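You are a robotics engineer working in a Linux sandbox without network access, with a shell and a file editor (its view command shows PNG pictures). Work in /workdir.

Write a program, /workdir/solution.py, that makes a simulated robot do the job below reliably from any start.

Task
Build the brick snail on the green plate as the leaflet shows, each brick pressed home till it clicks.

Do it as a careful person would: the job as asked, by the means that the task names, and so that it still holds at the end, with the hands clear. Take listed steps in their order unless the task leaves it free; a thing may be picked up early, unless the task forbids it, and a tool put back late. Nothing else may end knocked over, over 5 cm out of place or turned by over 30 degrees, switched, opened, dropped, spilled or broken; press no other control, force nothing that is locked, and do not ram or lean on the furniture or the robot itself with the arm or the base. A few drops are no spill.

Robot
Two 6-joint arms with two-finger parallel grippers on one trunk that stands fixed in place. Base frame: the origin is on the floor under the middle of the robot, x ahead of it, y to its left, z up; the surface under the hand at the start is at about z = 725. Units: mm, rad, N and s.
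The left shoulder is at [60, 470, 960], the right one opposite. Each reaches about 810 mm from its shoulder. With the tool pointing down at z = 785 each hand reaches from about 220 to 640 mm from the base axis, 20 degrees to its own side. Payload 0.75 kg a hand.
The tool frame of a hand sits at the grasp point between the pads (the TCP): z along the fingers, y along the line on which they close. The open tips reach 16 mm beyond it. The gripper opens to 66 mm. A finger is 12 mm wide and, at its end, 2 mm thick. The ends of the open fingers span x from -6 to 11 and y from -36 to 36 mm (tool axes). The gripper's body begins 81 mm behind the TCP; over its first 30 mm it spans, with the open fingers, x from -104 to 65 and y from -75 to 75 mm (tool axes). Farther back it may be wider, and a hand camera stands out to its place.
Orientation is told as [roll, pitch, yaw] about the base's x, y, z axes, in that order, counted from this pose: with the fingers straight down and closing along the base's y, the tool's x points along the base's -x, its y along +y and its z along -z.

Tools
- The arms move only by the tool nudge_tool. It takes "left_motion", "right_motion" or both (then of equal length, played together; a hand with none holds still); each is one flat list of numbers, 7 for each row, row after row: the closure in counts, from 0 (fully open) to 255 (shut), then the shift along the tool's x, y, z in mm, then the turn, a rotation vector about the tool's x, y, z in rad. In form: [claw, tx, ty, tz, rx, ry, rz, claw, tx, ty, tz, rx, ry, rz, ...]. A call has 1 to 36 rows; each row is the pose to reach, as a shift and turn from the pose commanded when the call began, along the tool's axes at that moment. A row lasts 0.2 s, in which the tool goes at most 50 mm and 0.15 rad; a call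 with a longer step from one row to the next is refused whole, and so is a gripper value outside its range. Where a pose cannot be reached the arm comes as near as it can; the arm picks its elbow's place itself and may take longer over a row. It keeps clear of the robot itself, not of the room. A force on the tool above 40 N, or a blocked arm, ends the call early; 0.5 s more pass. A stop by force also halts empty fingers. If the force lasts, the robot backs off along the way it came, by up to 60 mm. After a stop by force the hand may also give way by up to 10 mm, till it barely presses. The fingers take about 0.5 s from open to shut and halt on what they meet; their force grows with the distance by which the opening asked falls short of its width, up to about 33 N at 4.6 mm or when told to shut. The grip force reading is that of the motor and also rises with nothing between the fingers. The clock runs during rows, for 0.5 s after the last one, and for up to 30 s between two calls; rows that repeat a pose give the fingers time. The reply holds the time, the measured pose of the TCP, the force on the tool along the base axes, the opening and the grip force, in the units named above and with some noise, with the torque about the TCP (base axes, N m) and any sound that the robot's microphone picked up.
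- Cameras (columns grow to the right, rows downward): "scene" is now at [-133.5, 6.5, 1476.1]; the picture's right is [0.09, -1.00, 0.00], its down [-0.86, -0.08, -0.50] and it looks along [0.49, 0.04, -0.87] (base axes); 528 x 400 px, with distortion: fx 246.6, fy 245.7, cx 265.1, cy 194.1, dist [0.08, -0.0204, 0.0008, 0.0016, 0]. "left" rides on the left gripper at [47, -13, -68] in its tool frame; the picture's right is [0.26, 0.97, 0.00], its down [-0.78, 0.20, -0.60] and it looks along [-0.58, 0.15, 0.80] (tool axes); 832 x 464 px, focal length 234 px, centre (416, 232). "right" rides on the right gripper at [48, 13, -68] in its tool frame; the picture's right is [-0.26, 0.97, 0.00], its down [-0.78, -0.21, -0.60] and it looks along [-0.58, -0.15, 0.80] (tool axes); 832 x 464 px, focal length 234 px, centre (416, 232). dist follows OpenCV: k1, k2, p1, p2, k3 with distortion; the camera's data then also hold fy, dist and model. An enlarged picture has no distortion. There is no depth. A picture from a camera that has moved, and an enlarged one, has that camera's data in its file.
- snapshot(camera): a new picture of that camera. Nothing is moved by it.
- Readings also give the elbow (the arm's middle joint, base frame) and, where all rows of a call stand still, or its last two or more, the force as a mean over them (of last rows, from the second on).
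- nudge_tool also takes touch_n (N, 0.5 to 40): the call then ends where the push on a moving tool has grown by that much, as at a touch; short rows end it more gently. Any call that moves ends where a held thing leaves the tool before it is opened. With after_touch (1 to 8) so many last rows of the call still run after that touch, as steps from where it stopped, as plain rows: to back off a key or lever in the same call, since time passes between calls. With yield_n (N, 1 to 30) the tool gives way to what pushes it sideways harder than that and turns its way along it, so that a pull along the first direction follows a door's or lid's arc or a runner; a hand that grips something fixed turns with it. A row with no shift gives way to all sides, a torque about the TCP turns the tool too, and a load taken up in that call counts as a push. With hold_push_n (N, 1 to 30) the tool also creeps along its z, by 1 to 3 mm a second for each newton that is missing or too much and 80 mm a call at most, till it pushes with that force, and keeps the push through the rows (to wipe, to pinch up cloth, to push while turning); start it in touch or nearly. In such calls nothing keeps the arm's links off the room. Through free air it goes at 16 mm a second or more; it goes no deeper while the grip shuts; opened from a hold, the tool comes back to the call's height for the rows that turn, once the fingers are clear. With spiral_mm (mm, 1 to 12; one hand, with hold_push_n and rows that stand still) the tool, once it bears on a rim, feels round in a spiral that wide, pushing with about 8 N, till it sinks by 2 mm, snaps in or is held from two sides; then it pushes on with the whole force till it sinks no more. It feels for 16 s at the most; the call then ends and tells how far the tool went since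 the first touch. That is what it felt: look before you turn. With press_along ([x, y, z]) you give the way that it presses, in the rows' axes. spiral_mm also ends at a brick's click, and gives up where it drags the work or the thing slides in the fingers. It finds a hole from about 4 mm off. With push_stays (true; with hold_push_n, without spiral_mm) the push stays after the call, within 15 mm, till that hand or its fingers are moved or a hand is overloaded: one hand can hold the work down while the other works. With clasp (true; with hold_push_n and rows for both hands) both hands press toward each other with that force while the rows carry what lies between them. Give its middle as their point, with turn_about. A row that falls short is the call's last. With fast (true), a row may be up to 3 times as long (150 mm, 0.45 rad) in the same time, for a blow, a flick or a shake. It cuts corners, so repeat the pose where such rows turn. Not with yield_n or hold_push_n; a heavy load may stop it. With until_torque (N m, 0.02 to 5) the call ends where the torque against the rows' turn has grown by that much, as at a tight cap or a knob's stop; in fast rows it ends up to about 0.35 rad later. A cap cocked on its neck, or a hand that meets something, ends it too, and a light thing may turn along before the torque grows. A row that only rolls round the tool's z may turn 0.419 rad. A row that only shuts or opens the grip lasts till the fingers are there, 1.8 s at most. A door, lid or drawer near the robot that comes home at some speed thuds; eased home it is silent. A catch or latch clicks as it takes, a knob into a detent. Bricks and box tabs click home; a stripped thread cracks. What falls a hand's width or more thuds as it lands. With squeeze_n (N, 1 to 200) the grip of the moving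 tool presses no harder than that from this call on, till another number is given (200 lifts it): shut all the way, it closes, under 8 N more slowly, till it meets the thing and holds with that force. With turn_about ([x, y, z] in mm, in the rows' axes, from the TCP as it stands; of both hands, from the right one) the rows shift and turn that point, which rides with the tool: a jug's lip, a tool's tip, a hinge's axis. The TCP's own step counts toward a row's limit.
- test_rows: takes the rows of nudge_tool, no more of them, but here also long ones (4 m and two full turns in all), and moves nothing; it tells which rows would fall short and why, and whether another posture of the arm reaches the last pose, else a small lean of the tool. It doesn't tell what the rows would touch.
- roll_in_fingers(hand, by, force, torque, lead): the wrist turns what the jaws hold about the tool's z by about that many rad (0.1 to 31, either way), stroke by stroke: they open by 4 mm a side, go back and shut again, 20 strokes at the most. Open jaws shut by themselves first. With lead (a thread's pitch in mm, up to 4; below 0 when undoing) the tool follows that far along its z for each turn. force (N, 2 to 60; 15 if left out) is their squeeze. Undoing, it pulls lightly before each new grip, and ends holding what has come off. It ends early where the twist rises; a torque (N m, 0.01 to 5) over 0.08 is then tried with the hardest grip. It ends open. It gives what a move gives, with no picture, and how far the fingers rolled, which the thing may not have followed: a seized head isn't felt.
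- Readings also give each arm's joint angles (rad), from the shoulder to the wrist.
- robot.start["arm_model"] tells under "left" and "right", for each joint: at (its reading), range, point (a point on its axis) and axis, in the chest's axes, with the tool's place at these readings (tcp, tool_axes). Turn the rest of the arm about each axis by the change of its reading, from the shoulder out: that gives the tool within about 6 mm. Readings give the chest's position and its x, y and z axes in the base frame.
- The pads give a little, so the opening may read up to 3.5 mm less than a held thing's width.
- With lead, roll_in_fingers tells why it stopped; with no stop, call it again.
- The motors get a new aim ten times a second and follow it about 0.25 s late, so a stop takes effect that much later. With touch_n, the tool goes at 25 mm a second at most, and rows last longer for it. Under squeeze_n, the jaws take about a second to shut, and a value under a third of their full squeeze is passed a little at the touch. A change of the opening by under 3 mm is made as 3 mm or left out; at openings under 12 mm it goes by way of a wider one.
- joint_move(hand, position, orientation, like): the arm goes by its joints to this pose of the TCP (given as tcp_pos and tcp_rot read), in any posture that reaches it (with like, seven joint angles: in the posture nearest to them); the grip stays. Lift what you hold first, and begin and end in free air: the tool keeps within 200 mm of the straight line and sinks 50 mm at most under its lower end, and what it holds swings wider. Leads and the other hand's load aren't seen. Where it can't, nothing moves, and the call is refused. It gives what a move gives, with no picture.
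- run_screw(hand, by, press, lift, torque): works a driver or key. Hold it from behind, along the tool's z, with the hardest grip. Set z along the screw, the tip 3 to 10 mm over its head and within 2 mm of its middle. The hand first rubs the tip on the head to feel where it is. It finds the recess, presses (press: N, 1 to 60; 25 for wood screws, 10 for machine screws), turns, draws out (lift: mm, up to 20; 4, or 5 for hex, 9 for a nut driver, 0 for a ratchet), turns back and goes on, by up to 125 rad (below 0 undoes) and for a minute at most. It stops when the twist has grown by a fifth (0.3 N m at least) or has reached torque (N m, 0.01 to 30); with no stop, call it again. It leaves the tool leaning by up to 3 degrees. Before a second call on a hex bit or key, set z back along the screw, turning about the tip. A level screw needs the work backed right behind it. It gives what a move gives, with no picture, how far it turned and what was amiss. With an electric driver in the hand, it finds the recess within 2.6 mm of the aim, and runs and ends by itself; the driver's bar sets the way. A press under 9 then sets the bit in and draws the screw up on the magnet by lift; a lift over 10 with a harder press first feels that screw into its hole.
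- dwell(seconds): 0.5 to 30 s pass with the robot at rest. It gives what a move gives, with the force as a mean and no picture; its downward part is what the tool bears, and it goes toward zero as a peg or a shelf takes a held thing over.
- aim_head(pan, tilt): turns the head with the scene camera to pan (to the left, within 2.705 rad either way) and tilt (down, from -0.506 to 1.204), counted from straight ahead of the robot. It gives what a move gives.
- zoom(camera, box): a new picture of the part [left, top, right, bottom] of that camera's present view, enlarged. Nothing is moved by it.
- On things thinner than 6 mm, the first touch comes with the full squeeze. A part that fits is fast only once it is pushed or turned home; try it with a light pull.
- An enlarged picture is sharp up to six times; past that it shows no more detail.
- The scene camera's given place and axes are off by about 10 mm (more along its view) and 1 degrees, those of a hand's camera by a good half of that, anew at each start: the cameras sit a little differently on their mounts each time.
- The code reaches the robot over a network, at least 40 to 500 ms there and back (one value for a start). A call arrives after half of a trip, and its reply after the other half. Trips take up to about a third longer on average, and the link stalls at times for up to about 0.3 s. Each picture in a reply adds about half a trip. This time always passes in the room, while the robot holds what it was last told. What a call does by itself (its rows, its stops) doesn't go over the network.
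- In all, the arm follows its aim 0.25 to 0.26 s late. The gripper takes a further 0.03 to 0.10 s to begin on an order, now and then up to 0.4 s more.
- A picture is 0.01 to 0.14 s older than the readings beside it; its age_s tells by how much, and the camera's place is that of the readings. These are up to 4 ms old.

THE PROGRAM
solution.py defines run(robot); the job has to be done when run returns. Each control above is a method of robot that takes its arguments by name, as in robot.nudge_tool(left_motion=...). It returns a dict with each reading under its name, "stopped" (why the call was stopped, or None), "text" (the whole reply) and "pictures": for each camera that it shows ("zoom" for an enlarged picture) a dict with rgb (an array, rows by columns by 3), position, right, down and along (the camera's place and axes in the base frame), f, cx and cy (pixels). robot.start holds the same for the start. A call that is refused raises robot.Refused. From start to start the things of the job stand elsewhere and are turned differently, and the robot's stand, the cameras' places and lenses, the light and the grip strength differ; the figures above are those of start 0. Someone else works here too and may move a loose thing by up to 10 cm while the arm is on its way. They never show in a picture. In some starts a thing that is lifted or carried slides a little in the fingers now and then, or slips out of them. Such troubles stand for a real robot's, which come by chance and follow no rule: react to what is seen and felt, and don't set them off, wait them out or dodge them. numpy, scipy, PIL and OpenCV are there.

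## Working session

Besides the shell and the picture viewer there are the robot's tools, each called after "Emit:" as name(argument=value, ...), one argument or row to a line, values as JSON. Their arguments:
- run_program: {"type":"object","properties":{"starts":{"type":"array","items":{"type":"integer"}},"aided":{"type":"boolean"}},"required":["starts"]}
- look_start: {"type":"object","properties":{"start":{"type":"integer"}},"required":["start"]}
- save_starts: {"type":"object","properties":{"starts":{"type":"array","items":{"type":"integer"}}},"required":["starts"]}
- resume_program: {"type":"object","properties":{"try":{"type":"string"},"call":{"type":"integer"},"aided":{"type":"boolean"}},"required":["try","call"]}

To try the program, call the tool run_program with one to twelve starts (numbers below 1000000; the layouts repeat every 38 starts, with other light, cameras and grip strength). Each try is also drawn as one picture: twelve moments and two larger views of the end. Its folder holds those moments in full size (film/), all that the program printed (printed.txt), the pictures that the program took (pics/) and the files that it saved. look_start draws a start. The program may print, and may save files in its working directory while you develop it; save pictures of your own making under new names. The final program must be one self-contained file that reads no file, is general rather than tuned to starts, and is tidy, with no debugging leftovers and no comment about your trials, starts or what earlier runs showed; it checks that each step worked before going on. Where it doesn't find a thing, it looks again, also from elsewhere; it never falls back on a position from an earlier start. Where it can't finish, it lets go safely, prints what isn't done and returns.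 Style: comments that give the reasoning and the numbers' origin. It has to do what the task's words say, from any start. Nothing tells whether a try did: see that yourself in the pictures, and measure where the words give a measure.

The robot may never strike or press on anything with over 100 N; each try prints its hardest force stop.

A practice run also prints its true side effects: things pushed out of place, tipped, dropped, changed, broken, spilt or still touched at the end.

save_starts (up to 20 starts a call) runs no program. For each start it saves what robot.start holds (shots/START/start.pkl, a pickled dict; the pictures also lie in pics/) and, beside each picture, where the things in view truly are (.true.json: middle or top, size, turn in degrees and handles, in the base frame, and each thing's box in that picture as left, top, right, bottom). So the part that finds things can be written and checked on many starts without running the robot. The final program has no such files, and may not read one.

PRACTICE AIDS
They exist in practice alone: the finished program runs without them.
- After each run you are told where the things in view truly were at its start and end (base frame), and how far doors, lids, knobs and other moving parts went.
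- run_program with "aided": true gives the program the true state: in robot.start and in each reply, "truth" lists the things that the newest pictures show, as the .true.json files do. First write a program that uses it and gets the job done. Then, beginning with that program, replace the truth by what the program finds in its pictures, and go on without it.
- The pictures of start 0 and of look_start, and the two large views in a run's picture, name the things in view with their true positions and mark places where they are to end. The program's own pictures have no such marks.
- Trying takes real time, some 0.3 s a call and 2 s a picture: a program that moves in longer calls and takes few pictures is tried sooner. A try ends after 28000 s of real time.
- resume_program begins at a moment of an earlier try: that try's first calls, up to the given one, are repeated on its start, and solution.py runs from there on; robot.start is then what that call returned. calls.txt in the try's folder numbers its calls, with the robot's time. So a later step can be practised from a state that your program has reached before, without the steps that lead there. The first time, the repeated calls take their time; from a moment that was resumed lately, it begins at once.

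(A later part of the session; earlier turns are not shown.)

```bash
cd /workdir && sed -n 900,1310p dev/snail.py
```

```text
        self.home += heard.count('click') - heard.count('pop')    # a brick that is pried loose pops
        return reply

    def picture(self, camera, box=None):
        if box is None:
            return View(self.call('snapshot', camera=camera)['pictures'][camera])
        return View(self.call('zoom', camera=camera, box=[float(v) for v in box])['pictures']['zoom'])


# ---------------------------------------------------------------- choosing how to move a brick

# One leg of a brick's way: the tool's pose at the pick, how the brick then sits in the hand, and the spot where it is
# set down for another leg (None if it goes to its seat).
Leg = namedtuple('Leg', 'cost arm brick grasp held spot')
PITCHES, ROLLS = np.radians([0, 12, -12, 24, -24]), np.radians([0, 10, -10, 18, -18])
STEEP_PITCHES, STEEPEST = np.radians([0, 20, -20, 40, -40]), np.radians(46)          # the gripper's body nears the table
PLAY = 13.0                                  # the fingers open this much wider than a brick, to fit between neighbours


def grasp_of(kind, turn, pitch=0.0, roll=0.0):
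    """The tool's pose in a brick's frame. The tips hold its upper half, which keeps them above the trays' rims."""
    tips = (1.2 if kind == 'tile' else 9.0) + 4.8 * abs(np.sin(pitch))
    return at(z=tips, yaw=turn) @ frame(FINGERS_DOWN @ rot([0, pitch, 0]) @ rot([roll, 0, 0])) @ at(z=-TIP)


def lowest_tips(kind):
    """How near to a brick's underside the tips may slide: any lower they would meet studs, or the slopes under the tile."""
    return -2.0 if kind == 'tile' else 3.5


def grasps_of_fallen(brick):
    """Poses of the tool in a brick's frame that close on two faces which stand about plumb, with the tips midway."""
    middle, up = [-8 * (brick.kind == 'slope'), 0, SHAPES[brick.kind].top / 2], brick.pose[2, :3]
    axes = np.eye(3)[int(brick.kind in ('long', 'slope')):]      # one is too long, the other has no front to speak of
    for across, pitch in product([*axes, *-axes], STEEP_PITCHES):
        down = across * (across @ up) - up
        if np.linalg.norm(down) > 0.7:
            down /= np.linalg.norm(down)
            yield frame(np.c_[np.cross(across, down), across, down] @ rot([0, pitch, 0]), middle) @ at(z=-TIP)


def width_of(kind, grasp):
    return np.ptp(SHAPES[kind].hull[:, np.abs(grasp[:3, 1]).argmax()])


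def lean_cost(kind, pitch):
    """A lean gains reach, but is worse to see and to press with, most of all for the thin tile."""
    return (18 * abs(pitch) + 30 * pitch ** 2) * (1.6 if kind == 'tile' else 1)


def pick_turns(kind):
    return np.arange(0, 2 * np.pi - 0.01, dict(slope=np.pi, round=np.pi / 4).get(kind, TURN_OF_SYMMETRY[kind]))


def seat_turns(kind, turn):
    """The fingers go down on both sides of the snail's wall; for an eye, before and behind it, clear of the other."""
    return [turn] if kind == 'slope' else np.array([0, np.pi]) + (np.pi / 2 if kind == 'round' else 0)


def hand_points(opening):
    """Points on the fingers, the camera and the gripper's body (tool axes), from the measures given for them."""
    fingers = [(x * across, side * (opening / 2 + y), z) for x in (-1, 1) for side in (-1, 1)
               for across, y, z in ((5, 1, TIP), (9, 7, 4), (14, 15, -14), (26, 28, -42))]
    camera = product((30, 65), (-30, 0, 30), [-50])
    body = product(np.linspace(-104, 65, 7), np.linspace(-75, 75, 6), [-81])
    return np.array([*fingers, *camera, *body])


def crowding(T, width, things):
    """How deep (mm) the hand at T, open for this width, would reach into the things [(shape, pose)], or its body
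    into a tray's rim, with 3 mm to spare."""
    P = apply(T, hand_points(width + PLAY))
    depth = max(3 + TRAY_RIM - P[16:, 2].min(), 0)
    for shape, pose in things:
        if np.linalg.norm(pose[:2, 3] - T[:2, 3]) < 180:
            under = pose[2, 3] + shape.top + STUD_H - P[:, 2]
            depth = max(depth, 3 + np.minimum(under, -outside(pose, shape.half, P)).max())
    return depth


# ---------------------------------------------------------------- the job

LEAFLET = 650.0                              # it stands on the table beyond this x
TOUCH = STUD_H + 0.9                         # the last height over the seat at which a brick is still steered
# A brick that has caught its studs stands 3.3 mm above its seat till it snaps down; one that hasn't, STUD_H.
FLUSH, PERCHED = 3.3 / 2, (3.3 + STUD_H) / 2


class Builder:
    def __init__(self, robot):
        self.rig = Rig(robot)
        self.arms = self.rig.arms
        self.built, self.parts = [], alone('plate')              # the steps done, and their model in the plate's frame
        self.plate, self.bricks, self.room, self.outlooks = None, [], {}, []
        self.scene_error, self.calibrated = np.zeros(3), False

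    # ---- getting about

    def snail(self):
        return [(shape, self.plate @ A) for shape, A in self.parts]

    def lifted(self, arm, T):
        """The tool's pose, raised if need be till a held brick, as a rule 26 mm under the TCP, is well above everything."""
        top = max(TRAY_FLOOR + BRICK_H, *(TABLE + A[2, 3] + shape.top for shape, A in self.parts))
        lowest = apply(T @ arm.load.pose, SHAPES[arm.load.kind].hull)[:, 2].min() if arm.load else np.inf
        return raised(T, max(top + 24 - min(lowest, T[2, 3] - 26), 0))

    def travel(self, arm, goal, climb=True):
        """Straight up, across above the loose bricks and the snail, and straight down to the goal."""
        self.make_way(arm)
        start = self.lifted(arm, arm.pose)
        arm.go(*[start, *(self.lifted(arm, T) for T in arm.line(start, goal))] * int(climb), goal)

    def make_way(self, arm):
        for other in self.arms:
            if other is not arm:
                self.park(other)

    def park(self, arm):
        """Out to the arm's own side, where it hides nothing from the scene camera and is in nobody's way."""
        if not arm.parked:
            arm.go(raised(arm.pose, max(870 - arm.pose[2, 3], 0)), pointing_down([300, arm.shoulder[1], 1000], 0))
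            arm.parked = True

    # ---- finding things

    def survey(self):
        """Find the plate, the loose bricks and the free room with the scene camera."""
        for arm in self.arms:
            self.park(arm)
        self.rig.call('aim_head', pan=0.0, tilt=0.95)
        whole, views = self.rig.picture('scene'), []
        for y in (320, 0, -320):                                 # three enlargements span the table
            middle, half = whole.project(apply(inv(whole.pose), [410, y, TABLE])), 0.33 * whole.f * whole.size / whole.size[0]
            views.append(self.rig.picture('scene', np.r_[middle - half, middle + half]))
        balance = table_balance(np.vstack([view.rgb for view in views]))
        for view in views:
            view.pose, view.balance = at(*-self.scene_error) @ view.pose, balance
        plate = find_plate(views, self.parts, self.plate)
        if plate is None:
            plate = self.seek_plate()
        self.plate = level(plate, TABLE)
        for view in views:                                       # the plate's size tells the camera's true height
            view.pose = raised(view.pose, TABLE - plate[2, 3])
            self.hide_snail(view)
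        above = Overhead(views, *TABLE_AREA, TRAY_RIM - 5)
        self.bricks = find_bricks(above, KINDS_OF, self.plate)
        self.room = {TABLE: above.room('wood'), TRAY_FLOOR: above.room('pale') - 10}       # less a tray's rim

    def seek_plate(self):
        """Look for the plate with the hands. From 220 mm up, they see a strip of the table about 190 mm deep."""
        for arm, x in product(self.arms, (400, 300, 480)):
            arm.grip(OPEN)
            self.travel(arm, pointing_down([x, arm.shoulder[1] / 4, TABLE + 220], 0))
            plate = find_plate([arm.look()], self.parts, self.plate)
            if plate is not None:
                return level(plate, TABLE)
        raise Trouble("the plate isn't to be seen")

    def hide_snail(self, view, above=TABLE):
        """Mask the snail's bricks, or those that rise above some height."""
        view.blockers = view.blockers + [(shape, inv(view.pose) @ pose, 1.5) for shape, pose in self.snail()[1:]
                                         if pose[2, 3] + shape.top > above]

    def calibrate_camera(self, arm):
        """The hand's camera looks at its own fingers, with the table behind them."""
        side = np.sign(arm.shoulder[1])
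        for y, yaw in ((300, 0), (150, 0.8), (350, -0.8)):
            self.travel(arm, pointing_down([330, side * y, TABLE + 150], side * yaw))
            view = arm.look()
            mount, score = find_mount(view, arm.stated_mount, arm.width)
            if score > 0.6:
                arm.mount, arm.balance = mount, table_balance(view.rgb)
                return
        raise Trouble(f"the {arm.name} camera doesn't make out its fingers")

    def calibrate(self):
        """Each hand looks at the plate. That ties both arms and the scene camera together."""
        for arm in self.arms:
            self.calibrate_camera(arm)
            out = self.plate[:3, 3] - arm.shoulder
            distance, back = np.hypot(*out[:2]), WRIST + 140
            lean = np.arcsin(np.clip((distance - 530) / back, 0, 0.7))          # from afar it points at the plate
            self.travel(arm, self.plate @ at(yaw=bearing(out) - bearing(self.plate[:, 0]))
                        @ frame(FINGERS_DOWN @ rot([0, -lean, 0])) @ at(z=WRIST - back))
            self.find_snail_again(arm, arm.look())

        def errors(x):                                           # the plate's place, and each arm's offsets
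            plate, rows = self.plate @ at(x[0], x[1], 0, x[2]), [x[:3] / [20, 20, 0.02]]
            for arm, offset in zip(self.arms, x[3:].reshape(2, 6)):
                q, Y = arm.sights[-1]
                rows += [untwist(inv(plate) @ arm.fk(q + offset) @ Y) / [2, 2, 1.5, 0.005, 0.005, 0.01], offset / USUAL_OFFSET]
            return np.concatenate(rows)

        x = least_squares(errors, np.zeros(15), x_scale=[10, 10] + [0.02] * 13).x
        if np.hypot(*x[:2]) > 50 or np.abs(errors(x)).max() > 4:
            raise Trouble('the plate was moved while the hands looked at it')
        self.arms[0].offset, self.arms[1].offset = x[3:].reshape(2, 6)
        self.scene_error -= self.plate[:3, :3] @ [x[0], x[1], 0]

    def find_snail_again(self, arm, view):
        """The plate's pose from a wide view. It may have been moved by 100 mm."""
        X = inv(view.pose) @ level(self.plate, TABLE)
        found = find_snail(view, self.parts, X, 40, np.radians([-5, 0, 5]))
        if found.score < 0.52:
            found = best_of([found, find_snail(view, self.parts, X, 130, np.radians(np.arange(-44, 45, 4)))])
        if found.score < FAIR_FIT:
            raise Trouble("the hand's camera doesn't find the plate")
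        arm.learn(found.X)
        view.pose = arm.pose @ arm.mount
        return view.pose @ found.X

    def look_round(self, arm, point, kind, colour):
        """Look at a point from close by, and put what is seen of one colour in the place of what was known there.

        Glare can hide a brick from one side, so a further look at the same point comes from another."""
        def cost(way):                                           # to look back toward the platform, the hand turns round
            hand, T = way
            again = sum(np.linalg.norm(T[:3, 3] - p) < 60 and T[:3, 0] @ x > 0.6 for p, x in self.outlooks[-20:])
            return (min(hand.strain(T), 50) + np.linalg.norm(hand.stretch(T)) / 100 + max(300 - T[0, 3], 0) / 10
                    + 2 * (hand is not arm) + 5 * again)

        poses = [pointing_down(point, yaw) @ at(50, 0, -130) for yaw in np.arange(0, 6.28, np.pi / 6)]   # mid-picture
        arm, T = min(product(self.arms, poses), key=cost)
        self.outlooks.append((T[:3, 3], T[:3, 0]))
        arm.grip(OPEN)
        self.travel(arm, at(min(LEAFLET - 110 - T[0, 3], 0)) @ T)                # the gripper's body stands out by 104 mm
        view = arm.look()
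        self.hide_snail(view)
        centre = view.pose[:2, 3].round()
        for brick in find_bricks(Overhead([view], centre - 260, centre + 260, TRAY_RIM), [colour], self.plate, kind, point[:2]):
            if brick.score > SURE:
                self.enter(brick)

    def enter(self, new):
        """Note a brick in the place of what was known of its colour there."""
        self.bricks = [new] + [b for b in self.bricks if b.colour != new.colour
                               or np.linalg.norm((b.pose - new.pose)[:2, 3]) > 1.7 * SHAPES[new.kind].half[1]]

    def accounted_for(self, step):
        """Whether as many bricks of this step's sort are known as the snail still needs."""
        return sum(b[:2] == step[:2] and b.score > SURE for b in self.bricks) >= sum(s[:2] == step[:2] for s in self.missing())

    def scout(self, step):
        """Look for the bricks of a step's sort: with the scene camera, then with the hands at each patch of their colour,
        the doubtful ones first, and at last all over the table, of which the platform hides a strip from above."""
        if not self.accounted_for(step):
            self.survey()
        patches = sorted((b for b in self.bricks if b.colour == step.colour), key=lambda b: -b.score)
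        doubtful, sure = ([b.pose[:2, 3] for b in patches if (b.score > SURE) == is_sure][:5] for is_sure in (False, True))
        for place in [*doubtful, self.plate[:2, 3], *sure, *product((230, 480), range(-400, 401, 200))]:
            if not self.accounted_for(step):
                self.look_round(None, np.r_[place, TRAY_FLOOR], step.kind, step.colour)

    # ---- planning

    def things_but(self, brick):
        return self.snail() + [(SHAPES[b.kind], b.pose) for b in self.bricks if b is not brick and b.score > GOOD_FIT]

    def picks(self, brick, rolls):
        """Ways to take a brick as (cost, arm, turn, pitch, roll)."""
        things, width = self.things_but(brick), 2 * SHAPES[brick.kind].half[1]
        for arm, turn, pitch, roll in product(self.arms, pick_turns(brick.kind), PITCHES, rolls):
            T = brick.pose @ grasp_of(brick.kind, turn, pitch, roll)
            cost = arm.strain(T) + lean_cost(brick.kind, pitch) + (6 + 20 * abs(roll) if roll else 0)
            if cost < np.inf:
                yield cost + crowding(T, width, things) / 2 + arm.doubt(T), arm, turn, pitch, roll

    def seatings(self, arm, kind, seat, turn, pitch):
        """Ways to set a brick on its seat as (cost, its pose in the hand)."""
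        here, grasps = level(self.plate, TABLE) @ seat, [grasp_of(kind, t, pitch) for t in seat_turns(kind, turn)]
        return [(2 * arm.strain(here @ G) + arm.doubt(here @ G), inv(G)) for G in grasps]

    def direct_legs(self, brick, seat):
        for cost, arm, turn, pitch, _ in self.picks(brick, [0]):
            for more, held in self.seatings(arm, brick.kind, seat, turn, pitch):
                yield Leg(cost + more, arm, brick, grasp_of(brick.kind, turn, pitch), held, None)

    def spots(self, kind, near):
        """A few free places for a brick, as (x, y, z), those with the least near(place) first."""
        need, places, known = np.linalg.norm(SHAPES[kind].half) + 22, [], [b for b in self.bricks if b.score > GOOD_FIT]
        for (z, room), x, y in product(self.room.items(), range(275, 560, 15), range(-450, 451, 15)):
            p, spare = np.array([x, y, z]), room[y - TABLE_AREA[0][1], x - TABLE_AREA[0][0]] - need
            spare = min(spare, outside(self.plate, SHAPES['plate'].half, p) - need)
            if spare > -12 and all(np.linalg.norm(b.pose[:3, 3] - p) > need + SHAPES[b.kind].half[0] for b in known):
                places.append((near(p) + max(-spare, 0) / 2, p))
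        chosen = []
        for _, p in sorted(places, key=lambda place: place[0]):
            if len(chosen) < 4 and all(np.linalg.norm(p - other) > 40 for other in chosen):
                chosen.append(p)
        return chosen

    def relay_legs(self, brick, seat):
        """First legs to a spot that both arms reach, from where the brick can go on to its seat.

        Close to the platform the hand has to roll, and then holds the brick by its edges: good enough for this leg."""
        picks = sorted(self.picks(brick, ROLLS), key=lambda pick: pick[0])[:30]
        shared = self.spots(brick.kind, lambda p: sum(arm.strain(pointing_down(p + TIP * UP, 0)) for arm in self.arms)
                            if abs(p[1]) < 70 else 50 + abs(p[1]) / 10)
        for p, yaw in product(shared, turns_of(brick.kind, np.pi / 4)):
            onward = min((leg.cost for leg in self.direct_legs(brick._replace(pose=at(*p, yaw)), seat)), default=np.inf)
            for (cost, arm, turn, pitch, roll), spin in product(picks, np.arange(0, 2 * np.pi - 0.01, max(TURN_OF_SYMMETRY[brick.kind], np.pi / 4))):
                spot, G = at(*p, yaw + spin), grasp_of(brick.kind, turn, pitch, roll)
                cost += 7 + onward + arm.strain(spot @ G)         # a second pick is worth a fair lean
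                if cost < np.inf:
                    cost += crowding(spot @ G, width_of(brick.kind, G), self.snail()) / 2
                yield Leg(cost, arm, brick, G, inv(G), spot)

    def righting_legs(self, brick):
        """Legs that turn a fallen brick toward upright: the hand takes it leaning one way and lets go leaning another.

        That turns it by up to 86 degrees, from where it tips on to its next face, so one on its back needs two legs.
        A tile stays on its edge only if it is let go within 8 degrees of that."""
        things, most = self.things_but(brick), 1.7 if brick.kind == 'tile' else np.pi
        leans = [(0, pitch) for pitch in (*STEEP_PITCHES, STEEPEST, -STEEPEST)] + [(STEEPEST, 0), (-STEEPEST, 0)]

        def cost(arm, T, G):
            own = arm.strain(T) + arm.doubt(T) + 10 * (1 + T[2, 2])
            return own if own == np.inf else own + crowding(T, width_of(brick.kind, G), things)

        for arm in self.arms:
            spots = self.spots(brick.kind, lambda p: np.linalg.norm(p[:2] - [400, arm.shoulder[1] / 2]) / 20)
            for G in grasps_of_fallen(brick):
                taking = cost(arm, brick.pose @ G, G)
                for p, yaw, lean in product(spots if taking < np.inf else (), np.arange(8) * np.pi / 4, leans):
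                    spot = at(*p) @ resting(brick.kind, pointing_down(p, yaw)[:3, :3] @ rot([*lean, 0]) @ G[:3, :3].T)
                    if tilt_of(spot) < np.clip(tilt_of(brick.pose) + 0.1, 0.3, most):
                        yield Leg(taking + cost(arm, spot @ G, G) + 40 * tilt_of(spot), arm, brick, G, inv(G), spot)

    def plan(self, step, least_score):
        """The best next leg for any brick that this step can use, or None. One that has fallen goes first."""
        bricks, seat, legs = [b for b in self.bricks if b[:2] == step[:2] and b.score > least_score], seat_of(step), []
        fallen = [b for b in bricks if not upright(b.pose) or outside(self.plate, SHAPES['plate'].half, b.pose[:3, 3]) < 0]
        for b in fallen or bricks:
            legs += [*self.direct_legs(b, seat), *self.relay_legs(b, seat)] if upright(b.pose) else self.righting_legs(b)
        tested = {}

        def clear(arm, T):
            key = arm.name, T.round(1).tobytes()
            if key not in tested:
                self.make_way(arm)
                tested[key] = len(tested) < 80 and arm.clear_of_body(T, 10)
            return tested[key]

        for leg in sorted((leg for leg in legs if leg.cost < np.inf), key=lambda leg: leg.cost):
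            if clear(leg.arm, leg.brick.pose @ leg.grasp) and (upright(leg.brick.pose) or clear(leg.arm, leg.spot @ leg.grasp)):
                return leg
        return None

    def choose_head(self):
        """The plate is the same from both ends, so the head goes where the arms have it easiest."""
        def effort(turn):
            return sum(min(min(cost + lean_cost(step.kind, pitch), 100) for arm, t, pitch in product(self.arms, pick_turns(step.kind), PITCHES)
                           for cost, _ in self.seatings(arm, step.kind, at(yaw=turn) @ seat_of(step), t, pitch))
                       for step in STEPS)

        self.plate = self.plate @ at(yaw=min((0, np.pi), key=effort))

    # ---- taking a brick and putting it down

    def spy(self, brick, view, reach, turn=0.16):
        """The brick as a view shows it, within so many mm and rad of where it was."""
        self.hide_snail(view, brick.pose[2, 3] + STUD_H)
        yaws = [0] if brick.kind == 'round' and upright(brick.pose) else np.arange(-turn, turn + 0.01, 0.053)
        found = match_brick(view, brick.kind, brick.colour, brick.pose, reach, yaws)
        return brick._replace(pose=seen_at(view, found.X), score=found.score)

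    def fetch(self, leg):
        """Take the leg's brick. False if it isn't where it was; what the hand saw is then noted instead."""
        arm = leg.arm
        self.bricks = [b for b in self.bricks if b is not leg.brick]
        arm.grip(OPEN)
        self.travel(arm, raised(leg.brick.pose @ leg.grasp, 75))
        brick = self.spy(leg.brick, arm.look(), 28)
        if brick.score > GOOD_FIT:
            arm.grip(width_of(brick.kind, leg.grasp) + PLAY)
            arm.go(raised(brick.pose @ leg.grasp, 28))
            view = arm.look(apply(brick.pose, [0, 0, 12]), 55)
            brick = either_way_up(view, self.spy(brick, view, 8))
        if brick.score <= (GOOD_FIT if brick.kind == 'round' else SURE):       # black on black shows few edges
            self.look_round(arm, leg.brick.pose[:3, 3], brick.kind, brick.colour)
            return False
        if brick.pose[:3, 2] @ leg.brick.pose[:3, 2] < 0 or not arm.clear_of_body(brick.pose @ leg.grasp, 5):
            self.enter(brick)
            return False
        with arm.attempt(brick.pose @ leg.grasp):
            self.take(arm, brick, brick.pose @ leg.grasp, leg.held)
        arm.go(raised(arm.pose, 30), step=15)
        self.feel(arm)
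        return True

    def take(self, arm, brick, goal, held):
        """Bring the fingers down round a brick and shut them. A move ends up to 5 mm off, so short steps follow."""
        arm.go(raised(goal, 23), step=15)
        rest = arm.force
        for h, allowed in ((20, 2), (18, 2.5), (17, 3), (8, 0), (0, 1.8), (0, 1.8), (0, 1.8)):
            miss = apply(raised(goal, h), [0, 0, TIP]) - apply(arm.pose, [0, 0, TIP])
            if np.hypot(*miss[:2]) > allowed or h == 0 and abs(miss[2]) > (1 if brick.kind == 'tile' else 2):
                arm.shift(miss)
            if arm.force > rest + 12:                            # the table, or else something in the way
                break
        if np.linalg.norm((goal - arm.pose)[:3, 3]) > 5.5:
            raise Trouble("the hand doesn't get to the brick")
        arm.grip(0)
        if abs(arm.width - width_of(brick.kind, inv(held)) + 1) > 3.5:            # the pads give about 1 mm
            raise Trouble(f'the fingers closed to {arm.width} mm')
        arm.load = Load(brick.kind, brick.colour, held, held)

    def feel(self, arm):
        """Measure how the brick sits in the hand. Between the pads it can slide along x and z and turn about y."""
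        kind, colour, _, pose = arm.load
```

```bash
cd /workdir && sed -n 1310,1693p dev/snail.py
```

```text
        kind, colour, _, pose = arm.load
        view = arm.look(apply(arm.pose @ pose, [0, 0, 10]), SHAPES[kind].half[0] + 18)
        parts, sigma = alone(kind), [3, 3, 3, 0.015, 0.015, 0.015]
        best = fit(view, parts, inv(arm.mount) @ pose, sigma, (1, 0.7, 0.5, 0.3, 0.25))
        if best.score < 0.75:
            tilts = [(0, pitch) for pitch in (0, 0.12, -0.12, 0.24, -0.24)] + [(0.2, 0), (-0.2, 0)]
            for z, tilt in product((0, 4, -4, -8), tilts):
                start = arm.pose @ at(z=TIP) @ frame(rot([*tilt, 0]), (0, 0, z - TIP)) @ pose
                for rough in search_brick(view, kind, colour, start, 9, [0]):
                    other = fit(view, parts, rough.X, sigma, (1.5, 1, 0.7, 0.5, 0.3, 0.25))
                    best = best_of([best, Fit(other.X, other.score - (0.06 if any(tilt) else 0.02))])
            best = fit(view, parts, best.X, sigma, (0.7, 0.5, 0.3, 0.25))
        if best.score < GOOD_FIT:
            raise Trouble("the held brick can't be made out")
        arm.load = Load(kind, colour, arm.mount @ best.X, arm.mount @ best.X)

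    def lower(self, arm, most):
        """Down in short steps till the tool lags 4 mm behind them, which is about 6 N; False if it meets nothing."""
        z = arm.pose[2, 3]
        for down in np.arange(2.5, most + 5, 2.5):
            arm.shift([0, 0, -2.5])
            if arm.pose[2, 3] - (z - down) > 4:
                return True
        return False

    def let_go(self, arm):
        """Open and draw back. Tips that have slid down between a brick and the plate's studs jam there as they open and
        would lift the plate, so they are given just the 3 mm that there is room for, the gripper's least step."""
        arm.load, width, opening = None, arm.width, min(arm.width + PLAY + 2, OPEN)
        arm.grip(opening)
        if arm.width < opening - 6:
            arm.grip(0)
            arm.grip(width + 3.2)
        arm.go(arm.pose @ at(z=-35), step=12)

    def put_down(self, arm, spot):
        self.travel(arm, raised(spot, 25) @ inv(arm.load.pose))
        with suppress(Trouble):                                  # unseen, it is still set down by feel
            self.feel(arm)
        arm.go(raised(spot, 12) @ inv(arm.load.pose), step=10)
        arm.shift([0, 0, spot[2, 3] + 2 - (arm.pose @ arm.load.pose)[2, 3]])
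        if not self.lower(arm, 10):
            raise Trouble('the brick meets no table')
        brick = Brick(arm.load.kind, arm.load.colour, level(arm.pose @ arm.load.pose, spot[2, 3]), 1.0)
        self.let_go(arm)
        if tilt_of(spot) < 0.4:
            self.enter(brick)
        else:                                                    # it tips over by itself
            self.look_round(arm, np.r_[spot[:2, 3], TRAY_FLOOR], brick.kind, brick.colour)

    # ---- setting a brick on the snail

    def vantage(self, arm, goal):
        """Go above the goal, but so far back that the camera sees the plate's near edge and can count its studs."""
        plate = level(self.plate, TABLE)
        eye = inv(plate) @ goal @ frame(p=arm.mount[:3, 3])
        back = eye[:2, 0] / np.linalg.norm(eye[:2, 0])           # the picture ends 8 degrees behind the fingers' way
        foot = eye[:2, 3] - eye[:2, 2] * eye[2, 3] / eye[2, 2]
        self.travel(arm, at(*plate[:2, :2] @ back * max(np.abs(back) @ SHAPES['plate'].half - back @ foot, 0)) @ self.lifted(arm, goal))

    def approach(self, arm, seat):
        """Bring the held brick over the plate, and find that afresh."""
        self.vantage(arm, raised(level(self.plate, TABLE) @ seat, 45) @ inv(arm.load.pose))
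        view = arm.look()
        self.mask_load(arm, view)
        self.plate = self.find_snail_again(arm, view)

    def mask_load(self, arm, view):
        """Follow the held brick in a view and mask it. Its depth is poorly seen there, so that stays as measured."""
        shape, X = SHAPES[arm.load.kind], inv(arm.mount) @ arm.load.measured
        found = fit(view, alone(arm.load.kind), X, [0.3, 0.3, 0.3, 0.005, 0.005, 0.005], (1, 0.7, 0.5, 0.3, 0.25))
        arm.load = arm.load._replace(pose=arm.mount @ found.X)
        if found.score < 0.5 or np.linalg.norm(found.X[:3, 3] - X[:3, 3]) > 0.45:       # it has slid
            self.feel(arm)
        view.blockers = view.blockers + [(shape, inv(arm.mount) @ arm.load.pose, 2.5)]

    def sight(self, arm, seat, *other_places):
        """Fit the held brick and the snail to one picture. False if the snail isn't where it was."""
        view = arm.look(apply(self.plate @ seat, [0, 0, 10]), 50 if arm.load.kind == 'round' else 80)
        self.mask_load(arm, view)
        return self.follow_snail(view, *other_places)

    def follow_snail(self, view, *other_places):
        found = best_of(fit(view, self.parts, inv(view.pose) @ plate, [4, 4, 4, 0.03, 0.03, 0.03], (2.5, 2, 1.5, 1, 0.7, 0.5, 0.3, 0.3))
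                        for plate in (self.plate, *other_places))
        if found.score > 0.5:
            self.plate = view.pose @ found.X
        return found.score > 0.5

    def misfit(self, arm, seat):
        """The held brick's shift and turn from its seat, in the seat's axes."""
        d = untwist(inv(self.plate @ seat) @ arm.pose @ arm.load.pose)
        return d * [1, 1, 1, 1, 1, arm.load.kind != 'round']

    def off(self, arm, seat):
        """About how far (mm) the held brick's sockets lie beside their studs."""
        d = self.misfit(arm, seat)
        return np.hypot(*d[:2]) + 0.5 * abs(d[5]) * (SHAPES[arm.load.kind].half[0] - 8)

    def slant(self, arm, seat, missed):
        """How far the way down to the seat leans, in mm along the seat's x and y for each mm of height.

        A joint that has to reverse first stands still for 2 to 20 mm of command. So the brick comes in on a slant
        that keeps every joint turning one way, even with corrections added, and from the side that has no neighbour.
        Joints that stick and slip spoil some slants again and again, so those that have missed lose in favour."""
        here = self.plate @ seat
        q = arm.ik(here @ inv(arm.load.pose), arm.q + arm.offset)
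        rates = np.linalg.inv(arm.chain(q)[1])[[0, 1, 2, 4], :3] @ here[:3, :3]
        shape, options = SHAPES[arm.load.kind], [0.45 * np.array([np.cos(a), np.sin(a)]) for a in np.arange(0, 6.28, np.pi / 12)]
        for other, A in self.parts[1:]:
            way = apply(inv(seat), A[:3, 3])
            if way[2] > -1 and (np.abs(way[:2]) < shape.half + other.half + 5).all():
                options = [s for s in options if s @ way[:2] < -0.15 * np.linalg.norm(way[:2])]
        return max(options, key=lambda s: (np.abs(rates @ [*s, 1]) / np.linalg.norm(rates[:, :2], axis=1)).min()
                   * 0.7 ** sum(np.linalg.norm(s - m) < 0.3 for m in missed))

    def land(self, arm, seat, slant):
        """One go at bringing the brick down onto its studs, which catch it from about 1 mm off.

        The joints read in steps of 0.1 degrees, nearly 1 mm at the tool, so every step is steered by a picture."""
        def goal(h):
            return self.plate @ seat @ at(*slant * max(h - TOUCH + 0.3, 0), h, self.spin(arm, seat)) @ inv(arm.load.pose)

        def step(h):
            arm.shift((goal(h) @ arm.load.pose - arm.pose @ arm.load.pose)[:3, 3])
            if arm.force > rest + 10 and self.misfit(arm, seat)[2] > 10:       # friction alone adds up to 7 N
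                raise Trouble('something is in the way')
            return self.sight(arm, seat)

        self.travel(arm, goal(36), climb=self.misfit(arm, seat)[2] > 30)
        for again in (True, True, False):                        # all turning is done up here
            arm.go(goal(24), step=6)
            if not self.sight(arm, seat):
                return False
            d = self.misfit(arm, seat)
            if not again or np.hypot(*d[3:5]) < 0.014 and abs(d[5]) * SHAPES[arm.load.kind].half[0] < 0.4:
                break
            arm.go(goal(36), step=15)
        rest = arm.force
        if not all(step(h) for h in (15, 10, 7.3, TOUCH)):
            return False
        for _ in range(2):                                       # it can go on along the slant, but not back
            d = self.misfit(arm, seat)
            if self.off(arm, seat) > 0.55 and d[:2] @ slant > -0.3 and not step(min(d[2], TOUCH) - 0.3):
                return False
        if self.off(arm, seat) > 0.75:
            return False
        arm.shift((self.plate @ seat)[:3, 2] * (2.8 - self.misfit(arm, seat)[2]))
        arm.push(arm.force + 5, (self.plate @ seat)[:3, 3])
        if self.misfit(arm, seat)[2] < 2.6:                      # it is sinking home, and a picture would drown its click
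            return True
        return self.sight(arm, seat) and self.off(arm, seat) < (1.2 if arm.load.kind == 'round' else 0.9)

    def spin(self, arm, seat):
        """A round brick has no turn of its own, so the hand's is kept square to the seat."""
        if arm.load.kind != 'round':
            return 0.0
        across = (inv(arm.load.pose))[:3, 1]
        return wrap(2 * -bearing(across)) / 2

    def loose(self, held=0):
        """How many bricks have yet to click."""
        return len(self.built) + held - self.rig.home

    def press(self, arm, kind, point, firmly):
        """Press harder step by step till all has clicked, then ease off, which can pry a brick loose again.

        One stud takes about 10 N, four take 20 N and eight 30 N. Much more would make a brick that has missed its
        studs skid off, so it is only used on one that is known to sit on them. The robot stops a move at 40 N.
        A weak grip slides down the brick before that, and then leaves the rest to press_again."""
        forces = (13, 17, 22, 27, 31) if kind == 'round' else (20, 26, 31, 35, 38, 45)
        held = arm.load is not None
        for _ in range(3):
            loose = self.loose(held)
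            for force in forces if firmly else forces[:4 if kind == 'long' else 3]:
                slid = held and apply(arm.pose, [0, 0, TIP])[2] - point[2] < lowest_tips(kind) + 1.5
                if self.loose(held) >= max(loose, 1) and not slid:
                    arm.push(force, point)
            clicked = self.loose(held) < loose
            for _ in range(5):                                   # by halves: over 35 N the robot eases off by itself
                if arm.force > 6:
                    arm.push(max(arm.force / 2 - 3, 3), point)
            if not clicked or self.loose(held) <= 0:
                return

    def caught(self, arm, seat):
        """Lift the brick a little. If it has caught its studs the snail comes along, and is then set back.

        None if the snail isn't seen in either place."""
        start, in_hand = arm.pose, inv(arm.pose) @ self.plate
        for _ in range(3):
            if arm.pose[2, 3] < start[2, 3] + 6:
                arm.go(raised(arm.pose, 9), step=4)
        if not self.sight(arm, seat, arm.pose @ in_hand):
            return None
        if self.misfit(arm, seat)[2] > TOUCH + 1:
            return False
        in_hand = inv(arm.pose) @ self.plate
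        arm.go(start, step=3)
        self.lower(arm, 8)
        self.plate = arm.pose @ in_hand
        return True

    def settle(self, arm, seat):
        """Press the brick firmly if it has caught its studs; gives what caught() does.

        The lift can pry it off them again, so that is left out where the picture leaves no doubt."""
        for first in (True, False, False):
            seen, height = self.sight(arm, seat), self.misfit(arm, seat)[2]
            flush, centred = seen and height < FLUSH, seen and height < STUD_H and self.off(arm, seat) < 0.4
            caught = flush or first and centred or self.caught(arm, seat)
            if caught:
                self.press(arm, arm.load.kind, (self.plate @ seat)[:3, 3], firmly=True)
            if not caught or flush or self.loose(1) <= 0:
                break
        return caught

    def place(self, arm, step):
        """Set the held brick on its seat, press it and let go."""
        seat, caught, slants = seat_of(step), None, []
        try:
            for _ in range(12):
                if apply(inv(arm.load.pose), [0, 0, TIP])[2] < lowest_tips(step.kind):
                    raise Trouble('the brick has slid too far up the fingers')
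                if caught is None:
                    self.approach(arm, seat)
                slants.append(self.slant(arm, seat, slants))
                if self.land(arm, seat, slants[-1]):
                    self.press(arm, step.kind, (self.plate @ seat)[:3, 3], firmly=False)
                caught = self.loose(1) <= 0 or self.settle(arm, seat)
                if caught:
                    return
            raise Trouble("the brick doesn't find its studs")
        finally:                                                 # on its studs it would take the snail along
            if arm.load and self.misfit(arm, seat)[2] < TOUCH + 1:
                self.let_go(arm)

    def inspect(self, arm, step):
        """With the hand clear above a seat: how far the brick there stands above it, or None if there is none."""
        seat = seat_of(step)
        others = alone('plate') + [(SHAPES[s.kind], seat_of(s)) for s in self.built if s != step]
        arm.grip(OPEN)
        view = arm.look(apply(self.plate @ seat, [0, 0, 10]), 60 if step.kind == 'round' else 80)
        fingers = view.blockers
        view.blockers = fingers + [(SHAPES[step.kind], inv(view.pose) @ self.plate @ seat, 4)]
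        if not self.follow_snail(view):
            self.plate = self.find_snail_again(arm, view)
        view.blockers = fingers + [(shape, inv(view.pose) @ self.plate @ A, -0.3) for shape, A in others[1:]]
        X = inv(view.pose) @ self.plate @ seat
        starts = [at(), at(z=3)] + [twist([0, 0, 2, *tilt, 0]) for tilt in ((0.08, 0), (-0.08, 0), (0, 0.06), (0, -0.06))]
        found = best_of(fit(view, alone(step.kind), X @ start, [0.3, 0.3, 3, 0.03, 0.03, 0.01], (1, 0.7, 0.5, 0.3, 0.25))
                        for start in starts)
        return (inv(X) @ found.X)[2, 3] if plainly_seen(view, Brick(*step[:2], view.pose @ found.X, found.score)) else None

    def note(self, built):
        self.built = built
        self.parts = alone('plate') + [(SHAPES[step.kind], seat_of(step)) for step in built]

    def hover(self, step):
        """Bring an open hand above a seat. Gives the arm, and its tool's pose in the plate's frame with the tips on
        the middle of the brick there, or between a slope's studs."""
        point = seat_of(step) @ at(-8 * (step.kind == 'slope'), 0, SHAPES[step.kind].top + STUD_H * (step.kind == 'round'))
        ways = [(arm, point @ at(yaw=turn) @ frame(FINGERS_DOWN @ rot([0, pitch, 0])) @ at(z=-TIP), pitch)
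                for arm, turn, pitch in product(self.arms, seat_turns(step.kind, 0), PITCHES)]
        arm, tool, _ = min(ways, key=lambda way: way[0].strain(self.plate @ way[1]) + lean_cost(step.kind, way[2]))
        arm.grip(OPEN)
        self.vantage(arm, raised(self.plate @ tool, 45))
        self.plate = self.find_snail_again(arm, arm.look())
        self.travel(arm, raised(self.plate @ tool, 22))
        return arm, tool

    def resume(self, step):
        """If a mishap has left the step's brick unaccounted for, it may be on its seat or lie loose on the studs."""
        if self.accounted_for(step):
            return
        arm, _ = self.hover(step)
        height = self.inspect(arm, step)
        if height is not None and height < PERCHED:
            return self.note(self.built + [step])
        view = arm.look()
        brick = self.spy(Brick(*step[:2], raised(self.plate @ seat_of(step), STUD_H), 0), view, 28, 0.53)
        if plainly_seen(view, brick):
            self.enter(brick)

    def press_again(self, step):
        """Press a brick on its seat with the shut fingertips. True if it was flush and has had the full force."""
        arm, tool = self.hover(step)
        height, home, touched = self.inspect(arm, step), self.rig.home, False
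        if height is not None:
            arm.grip(0)
            for h in (15, 10, 6):
                arm.shift((raised(self.plate @ tool, h) - arm.pose)[:3, 3])
            touched = self.lower(arm, 10)
            if touched:
                self.press(arm, step.kind, apply(self.plate @ tool, [0, 0, TIP]), firmly=True)
            arm.go(raised(arm.pose, 25), step=12)
        if height is None or height > PERCHED and self.rig.home == home:
            self.note([s for s in self.built if s != step])
            raise Trouble(f'the {step.colour} {step.kind} brick is off its studs')
        return touched and height < FLUSH

    def secure(self):
        """A pop doesn't tell which brick came loose, so the uppermost ones are pressed, the newest first."""
        def covers(a, b):
            return a.layer > b.layer and (np.abs([a.x - b.x, a.y - b.y]) < SHAPES[a.kind].half + SHAPES[b.kind].half).all()

        uppermost = [b for b in self.built[::-1] if not any(covers(a, b) for a in self.built)]
        home = self.rig.home
        flush = [self.press_again(step) for step in uppermost[:1] + uppermost if self.loose() > 0]
        if all(flush) and self.rig.home == home:                 # nothing gave under the full force: a click went unheard
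            self.rig.home = len(self.built)

    def add(self, step):
        """Bring a brick to its seat, by as many legs as that takes."""
        for _ in range(10):
            self.scout(step)
            leg = self.plan(step, SURE) or self.plan(step, GOOD_FIT)
            if leg is None:
                raise Trouble('none is to be had')
            if not self.fetch(leg):
                continue
            if leg.spot is not None:
                self.put_down(leg.arm, leg.spot)
                continue
            with leg.arm.attempt(level(self.plate, TABLE) @ seat_of(step) @ inv(leg.held)):
                self.place(leg.arm, step)
            if self.loose(1) > 0 and self.inspect(leg.arm, step) is None:
                raise Trouble("it isn't on its seat")
            self.note(self.built + [step])
            return
        raise Trouble("it doesn't get to the plate")

    def unload(self, arm):
        """Set down what a hand still holds, and let go."""
        if arm.load and arm.holds():
            spots = self.spots(arm.load.kind, lambda p: arm.strain(pointing_down(p + TIP * UP, 0))
                               + np.linalg.norm(p - arm.pose[:3, 3]) / 50)
            if not spots:
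                raise Trouble('there is no room to put the brick down')
            self.put_down(arm, at(*spots[0]) @ resting(arm.load.kind, (arm.pose @ arm.load.pose)[:3, :3]))
        elif arm.claw:
            self.let_go(arm)
        arm.grip(OPEN)

    def missing(self):
        return [step for step in STEPS if step not in self.built]

    def build(self):
        """Go on from wherever the job stands."""
        for arm in self.arms:
            self.unload(arm)
        self.survey()
        if not self.calibrated:
            self.calibrate()
            self.survey()
            self.choose_head()
            self.calibrated = True
        elif self.missing():
            self.resume(self.missing()[0])
        self.secure()
        while self.missing():
            self.add(self.missing()[0])
            self.secure()
        if self.loose() > 0:
            raise Trouble("a brick hasn't clicked")


def run(robot):
    builder, setbacks = Builder(robot), []
    while setbacks.count(len(builder.built)) < 5 and len(setbacks) < 25:
        try:
            builder.build()
            print('The snail is built.')
            break
        except MISHAPS as trouble:
            setbacks.append(len(builder.built))
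            print(f'After {len(builder.built)} bricks: {trouble}')
    else:
        print('Not done:', ', '.join(f'{step.colour} {step.kind}' for step in builder.missing()) or 'a brick is not pressed home')
    for arm, finish in product(builder.arms, (builder.unload, builder.park)):
        try:
            finish(arm)
        except MISHAPS as trouble:
            print(f'The {arm.name} hand is not clear: {trouble}')
```

```bash
cd /workdir && cat dev/harness.py | head -150; sed -n 275,290p runs/024_start18/calls.txt | cut -c1-300; sed -n 176,186p runs/024_start53/calls.txt | cut -c1-300; sed -n 262,271p runs/024_start54/calls.txt | cut -c1-300
```

```text
"""Development wrapper: logs calls, pictures and fits."""
import pickle, time, traceback, sys, cv2, numpy as np
import snail as S
STAGE=False
np.set_printoptions(suppress=True,linewidth=200,precision=2)
D=np.array([1,1,1,57.3,57.3,57.3])
def f6(T): return np.round(S.untwist(T)*D,1)
class G: n=0; clock=0; truth=None; log=[]; t0=time.time(); pics=0; view=None
def say(*a): print('[%d %.0fs]'%(G.n,G.clock),*a)
def wrap(cls,name,after=None,before=None):
    old=getattr(cls,name)
    def new(self,*a,**k):
        if before: before(self,*a,**k)
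        r=old(self,*a,**k)
        if after: after(self,r,*a,**k)
        return r
    setattr(cls,name,new)
def draw(view,parts,X,img=None,col=(0,255,255)):
    img=view.rgb.copy() if img is None else img
    e=S.visible(view,parts,X)
    for u in view.project(S.apply(X,e[:,:3])): cv2.circle(img,(int(u[0]*16),int(u[1]*16)),8,col,-1,cv2.LINE_AA,4)
    return img
def after_call(rig,r,control,**k):
    G.n+=1; G.clock=r.get('clock',G.clock)
    if r.get('truth'): G.truth=r['truth']
    extra=[l for l in r['text'].split('\n') if not l.startswith(('left_','right_','chest','head pan','clock','left joints','right joints')) and 'times; it has' not in l and not l.startswith('stops so far')]
    if control=='nudge_tool' and extra: say('TEXT',extra)
    if control=='test_rows' and 'short' in r['text']: say('TEST',r['text'][:110])
    G.log.append(dict(n=G.n,control=control,args=k,r={a:b for a,b in r.items() if a!='pictures'}))
wrap(S.Rig,'call',after_call)
def after_look(arm,v,*a,**k):
    G.view=v; G.log.append(dict(n=G.n,control='look',arm=arm.name,pose=v.pose.copy(),f=v.f,centre=v.centre,mount=arm.mount,width=arm.width,balance=arm.balance,load=arm.load and tuple(arm.load),png=cv2.imencode('.jpg',v.rgb[...,::-1],[1,97])[1]))
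wrap(S.Arm,'look',after_look)
def after_play(arm,r,*a,**k): G.log.append(dict(n=G.n,control='state',arm=arm.name,q=arm.q,cmd=arm.cmd,pose=arm.pose,force=arm.force))
wrap(S.Arm,'play',after_play)
oldfit=S.fit
class Last: fits=[]
def fit(view,parts,X,*a,**k):
    r=oldfit(view,parts,X,*a,**k); Last.fits.append((parts,r)); del Last.fits[:-60]; return r
S.fit=fit
def best(test): return max([r.score for p,r in Last.fits if test(p)],default=0)
def clear(*a,**k): Last.fits.clear()
def after_sight(b,r,arm,seat,*o):
    G.seat=seat; G.b=b; G.log.append(dict(n=G.n,control='sight',rel=b.misfit(arm,seat),plate=b.plate,seat=seat,kind=arm.load.kind))
    say('  sight %.2f %.2f'%(best(lambda p:p is not b.parts),best(lambda p:p is b.parts)),'REL',np.round(b.misfit(arm,seat)*D,2),'F',arm.force,'plate',f6(b.plate),'H',f6(arm.load.pose@S.frame(S.FINGERS_DOWN))[:3])
wrap(S.Builder,'sight',after_sight,clear); wrap(S.Builder,'approach',after_sight,clear)
wrap(S.Builder,'inspect',lambda b,r,*a: say('  inspect %.2f %.2f'%(best(lambda p:p is not b.parts),best(lambda p:p is b.parts)),r),clear)
wrap(S.Builder,'land',lambda b,r,*a: say('  LANDED',r))
G.seat=None
def after_shift(arm,r,*a,**k):
    G.log.append(dict(n=G.n,control='shift',way=np.array(a[0]),seat=None if G.seat is None else G.b.plate@G.seat))
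wrap(S.Arm,'shift',after_shift)
def after_push(arm,r,force,point):
    say('     push %.0f'%force,np.round(G.b.misfit(arm,G.seat)*D,2) if arm.load else arm.pose[:3,3],arm.force,arm.width)
wrap(S.Arm,'push',after_push)
def after_plan(b,leg,step,least):
    G.seat=None; kind,colour=step[:2]
    if leg is None: say('PLAN none',kind,colour,[(x.kind,x.colour,x.pose[:3,3].round().tolist(),round(x.score,2)) for x in b.bricks if x.colour==colour]); return
    T=leg.brick.pose@leg.grasp; l,y=S.lean_and_yaw(T)
    say('PLAN',kind,colour,leg.arm.name,'cost %.1f'%leg.cost,'at',leg.brick.pose[:3,3].round(),'lean',np.degrees(l[:2]).round(),'yaw %.0f'%np.degrees(y),'spot',None if leg.spot is None else (leg.spot[:3,3].round(),'tilt %.0f > %.0f'%(np.degrees(S.tilt_of(leg.brick.pose)),np.degrees(S.tilt_of(leg.spot))),np.degrees(S.lean_and_yaw(leg.spot@leg.grasp)[0][:2]).round()),'real %.0f'%(time.time()-G.t0))
wrap(S.Builder,'plan',after_plan)
def after_spy(b,r,brick,view,*a): say('  spy %.2f'%best(lambda p:True),f6(S.inv(brick.pose)@r.pose))
wrap(S.Builder,'spy',after_spy,clear)
def after_fetch(b,r,leg): say('  fetched',r,leg.arm.width,'%.2f'%best(lambda p:True),f6(S.inv(leg.held)@leg.arm.load.pose) if r else '')
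wrap(S.Builder,'fetch',after_fetch)
def after_survey(b,r): say('SURVEY',f6(b.plate),[(x.kind[:2]+x.colour[0],*x.pose[:3,3].round().astype(int).tolist(),round(x.score,2)) for x in b.bricks])
wrap(S.Builder,'survey',after_survey)
wrap(S.Builder,'calibrate',lambda b,r: say('CALIB',b.scene_error,[(f6(S.inv(a.stated_mount)@a.mount),np.degrees(a.offset).round(1)) for a in b.arms]))
wrap(S.Builder,'slant',lambda b,r,*a: say('  slant',r))
def before_clear(b):
    if G.n: say('TRUTH at trouble',[(a.name,a.pose[:3,3].round(),a.width) for a in b.arms])
wrap(S.Builder,'build',None,before_clear)
wrap(S.Builder,'note',lambda b,r,built: say('BUILT',len(built),'home',b.rig.home))
wrap(S.Builder,'press_again',None,lambda b,step: say('PRESS AGAIN',step))
wrap(S.Builder,'place',lambda b,r,arm,step: b.inspect(arm,step) if b.loose(1)<=0 else None)
wrap(S.Builder,'caught',lambda b,r,*a: say('  CAUGHT',r))
wrap(S.Builder,'resume',None,lambda b,step: say('RESUME',step))
wrap(S.Builder,'look_round',lambda b,r,arm,p,k,c: say('LOOKED',np.round(p),[(x.kind[:2]+x.colour[0],*x.pose[:3,3].round().astype(int).tolist(),round(x.score,2),'tilt %.0f'%np.degrees(S.tilt_of(x.pose))) for x in b.bricks if x.colour==c]) or tell(b))
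def before_feel(b,arm): G.before=arm.load.measured
wrap(S.Builder,'feel',lambda b,r,arm: say('  feel %.2f'%Last.fits[-1][1].score,arm.load.kind,f6(S.inv(G.before)@arm.load.pose)),before_feel)
oldmount=S.find_mount
def find_mount(*a):
    r=oldmount(*a); say('MOUNT %.2f'%r[1]); return r
S.find_mount=find_mount
import random
G.tiles=0; G.stage=False; G.armed=None; G.dropped=set()
def arm_drop(phase):
    def f(b,arm,*a,**k):
        n=len(b.built)
        if G.stage and arm.load and n not in G.dropped and G.phases[n]==phase: G.armed=(phase,b); G.tiles+=n==5; G.dropped.add(n if n!=5 or G.tiles>=3 else 4)
    return f
wrap(S.Builder,'vantage',None,arm_drop('carry')); wrap(S.Builder,'land',None,arm_drop('land'))
oldrows=S.Arm.rows
def rows(arm,origin,aims):
    r=oldrows(arm,origin,aims)
    if G.armed and arm.load:
        phase,b=G.armed; G.armed=None
        r=r+r[-7:]*4; i=G.rng.randrange(len(aims)) if phase=='carry' else len(aims)-1
        for j in (i,i+1,i+2): r[7*j]=int(255*(1-min(arm.width+8,65)/65.8))
        say('DROP',phase,arm.load.kind,aims[i][:3,3].round(),'row',i,'of',len(aims))
    return r
S.Arm.rows=rows
def tell(b):
    if G.stage and G.dropped and G.truth: say('LIE',[(t['name'][:18],np.round(t['centre']).astype(int).tolist(),round(t.get('tilt',0))) for t in G.truth if 'centre' in t and S.STEPS[min(len(b.built),9)].colour in t['name']])
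wrap(S.Builder,'survey',lambda b,r: tell(b))
oldfind=S.find_plate
def find_plate(views,*a):
    r=oldfind(views,*a)
    if G.stage and len(views)==3 and G.rng.random()<0.0: say('BLIND',None if r is None else f6(r)); return None
    if len(views)==1: say('SEEK',None if r is None else f6(r))
    return r
S.find_plate=find_plate
def run(robot):
    G.stage=STAGE and bool(robot.start.get('truth')); G.rng=random.Random(str(robot.start['left_tcp_pos'])+str(robot.start['left_wrist_force']))
    G.phases=['land' if i==5 else G.rng.choice(['carry','carry','land']+[None]*(3 if i in(6,7) else 22)) for i in range(11)]
    try: S.run(robot)
    except Exception: traceback.print_exc(file=sys.stdout)
    r=robot.snapshot(camera='scene'); v=''
    if r.get('truth'):
        from verdict import verdict
        v=verdict([(t['name'],t['centre'],t['yaw']) for t in r['truth'] if 'centre' in t])
    say('END real %.0f'%(time.time()-G.t0),v)
    pickle.dump(G.log,open('log.pkl','wb')); print(' '*2100+v)
275 333.7 s nudge_tool
276 335.5 s nudge_tool
277 335.6 s snapshot
278 336.8 s nudge_tool
279 338.0 s nudge_tool
280 338.1 s zoom
281 339.0 s nudge_tool
282 340.0 s nudge_tool
283 341.4 s nudge_tool
284 343.4 s nudge_tool
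285 344.6 s nudge_tool
286 345.6 s nudge_tool
287 346.8 s nudge_tool
288 348.0 s nudge_tool
289 349.4 s nudge_tool
290 350.2 s nudge_tool
176 216.6 s nudge_tool
177 217.8 s nudge_tool
178 218.0 s zoom
179 219.0 s nudge_tool
180 220.1 s nudge_tool
181 221.3 s nudge_tool
182 222.4 s nudge_tool
183 223.4 s nudge_tool
184 224.5 s nudge_tool
185 225.7 s nudge_tool
186 226.6 s nudge_tool
262 321.0 s nudge_tool
263 322.6 s nudge_tool
264 322.9 s zoom
265 324.1 s nudge_tool
266 325.9 s nudge_tool
267 327.3 s nudge_tool
268 333.1 s nudge_tool
269 334.4 s nudge_tool
270 335.8 s nudge_tool
271 337.0 s nudge_tool
```

```bash
cd /workdir && grep -h -E "^After [0-9]+ bricks" runs/01[6-8]*/printed.txt runs/02[2-4]*/printed.txt | sed 's/[0-9.]* mm/N mm/' | sort | uniq -c | sort -rn | head -30; ls runs | cut -c1-3 | uniq -c | tail -12
```

```text
     14 After 1 bricks: it doesn't get to the plate
     10 After 1 bricks: none is to be had
      7 After 0 bricks: the brick has left the fingers
      5 After 1 bricks: the brick has left the fingers
      4 After 8 bricks: the held brick can't be made out
      4 After 4 bricks: none is to be had
      3 After 2 bricks: the held brick can't be made out
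      2 After 5 bricks: the fingers have met something
      2 After 1 bricks: the held brick can't be made out
      2 After 0 bricks: the held brick can't be made out
      2 After 0 bricks: the hand doesn't get to the brick
      2 After 0 bricks: the brick doesn't find its studs
      1 After 8 bricks: it isn't on its seat
      1 After 4 bricks: the hand doesn't get to the brick
      1 After 4 bricks: the brick has left the fingers
      1 After 3 bricks: the hand doesn't get to the brick
      1 After 3 bricks: the fingers closed to N mm
      1 After 3 bricks: the brick has left the fingers
      1 After 2 bricks: the brick has left the fingers
      1 After 2 bricks: the brick doesn't find its studs
      8 013
      8 014
      8 015
      8 016
      8 017
      8 018
      8 019
      8 020
      6 021
      1 022
      1 023
      8 024
```

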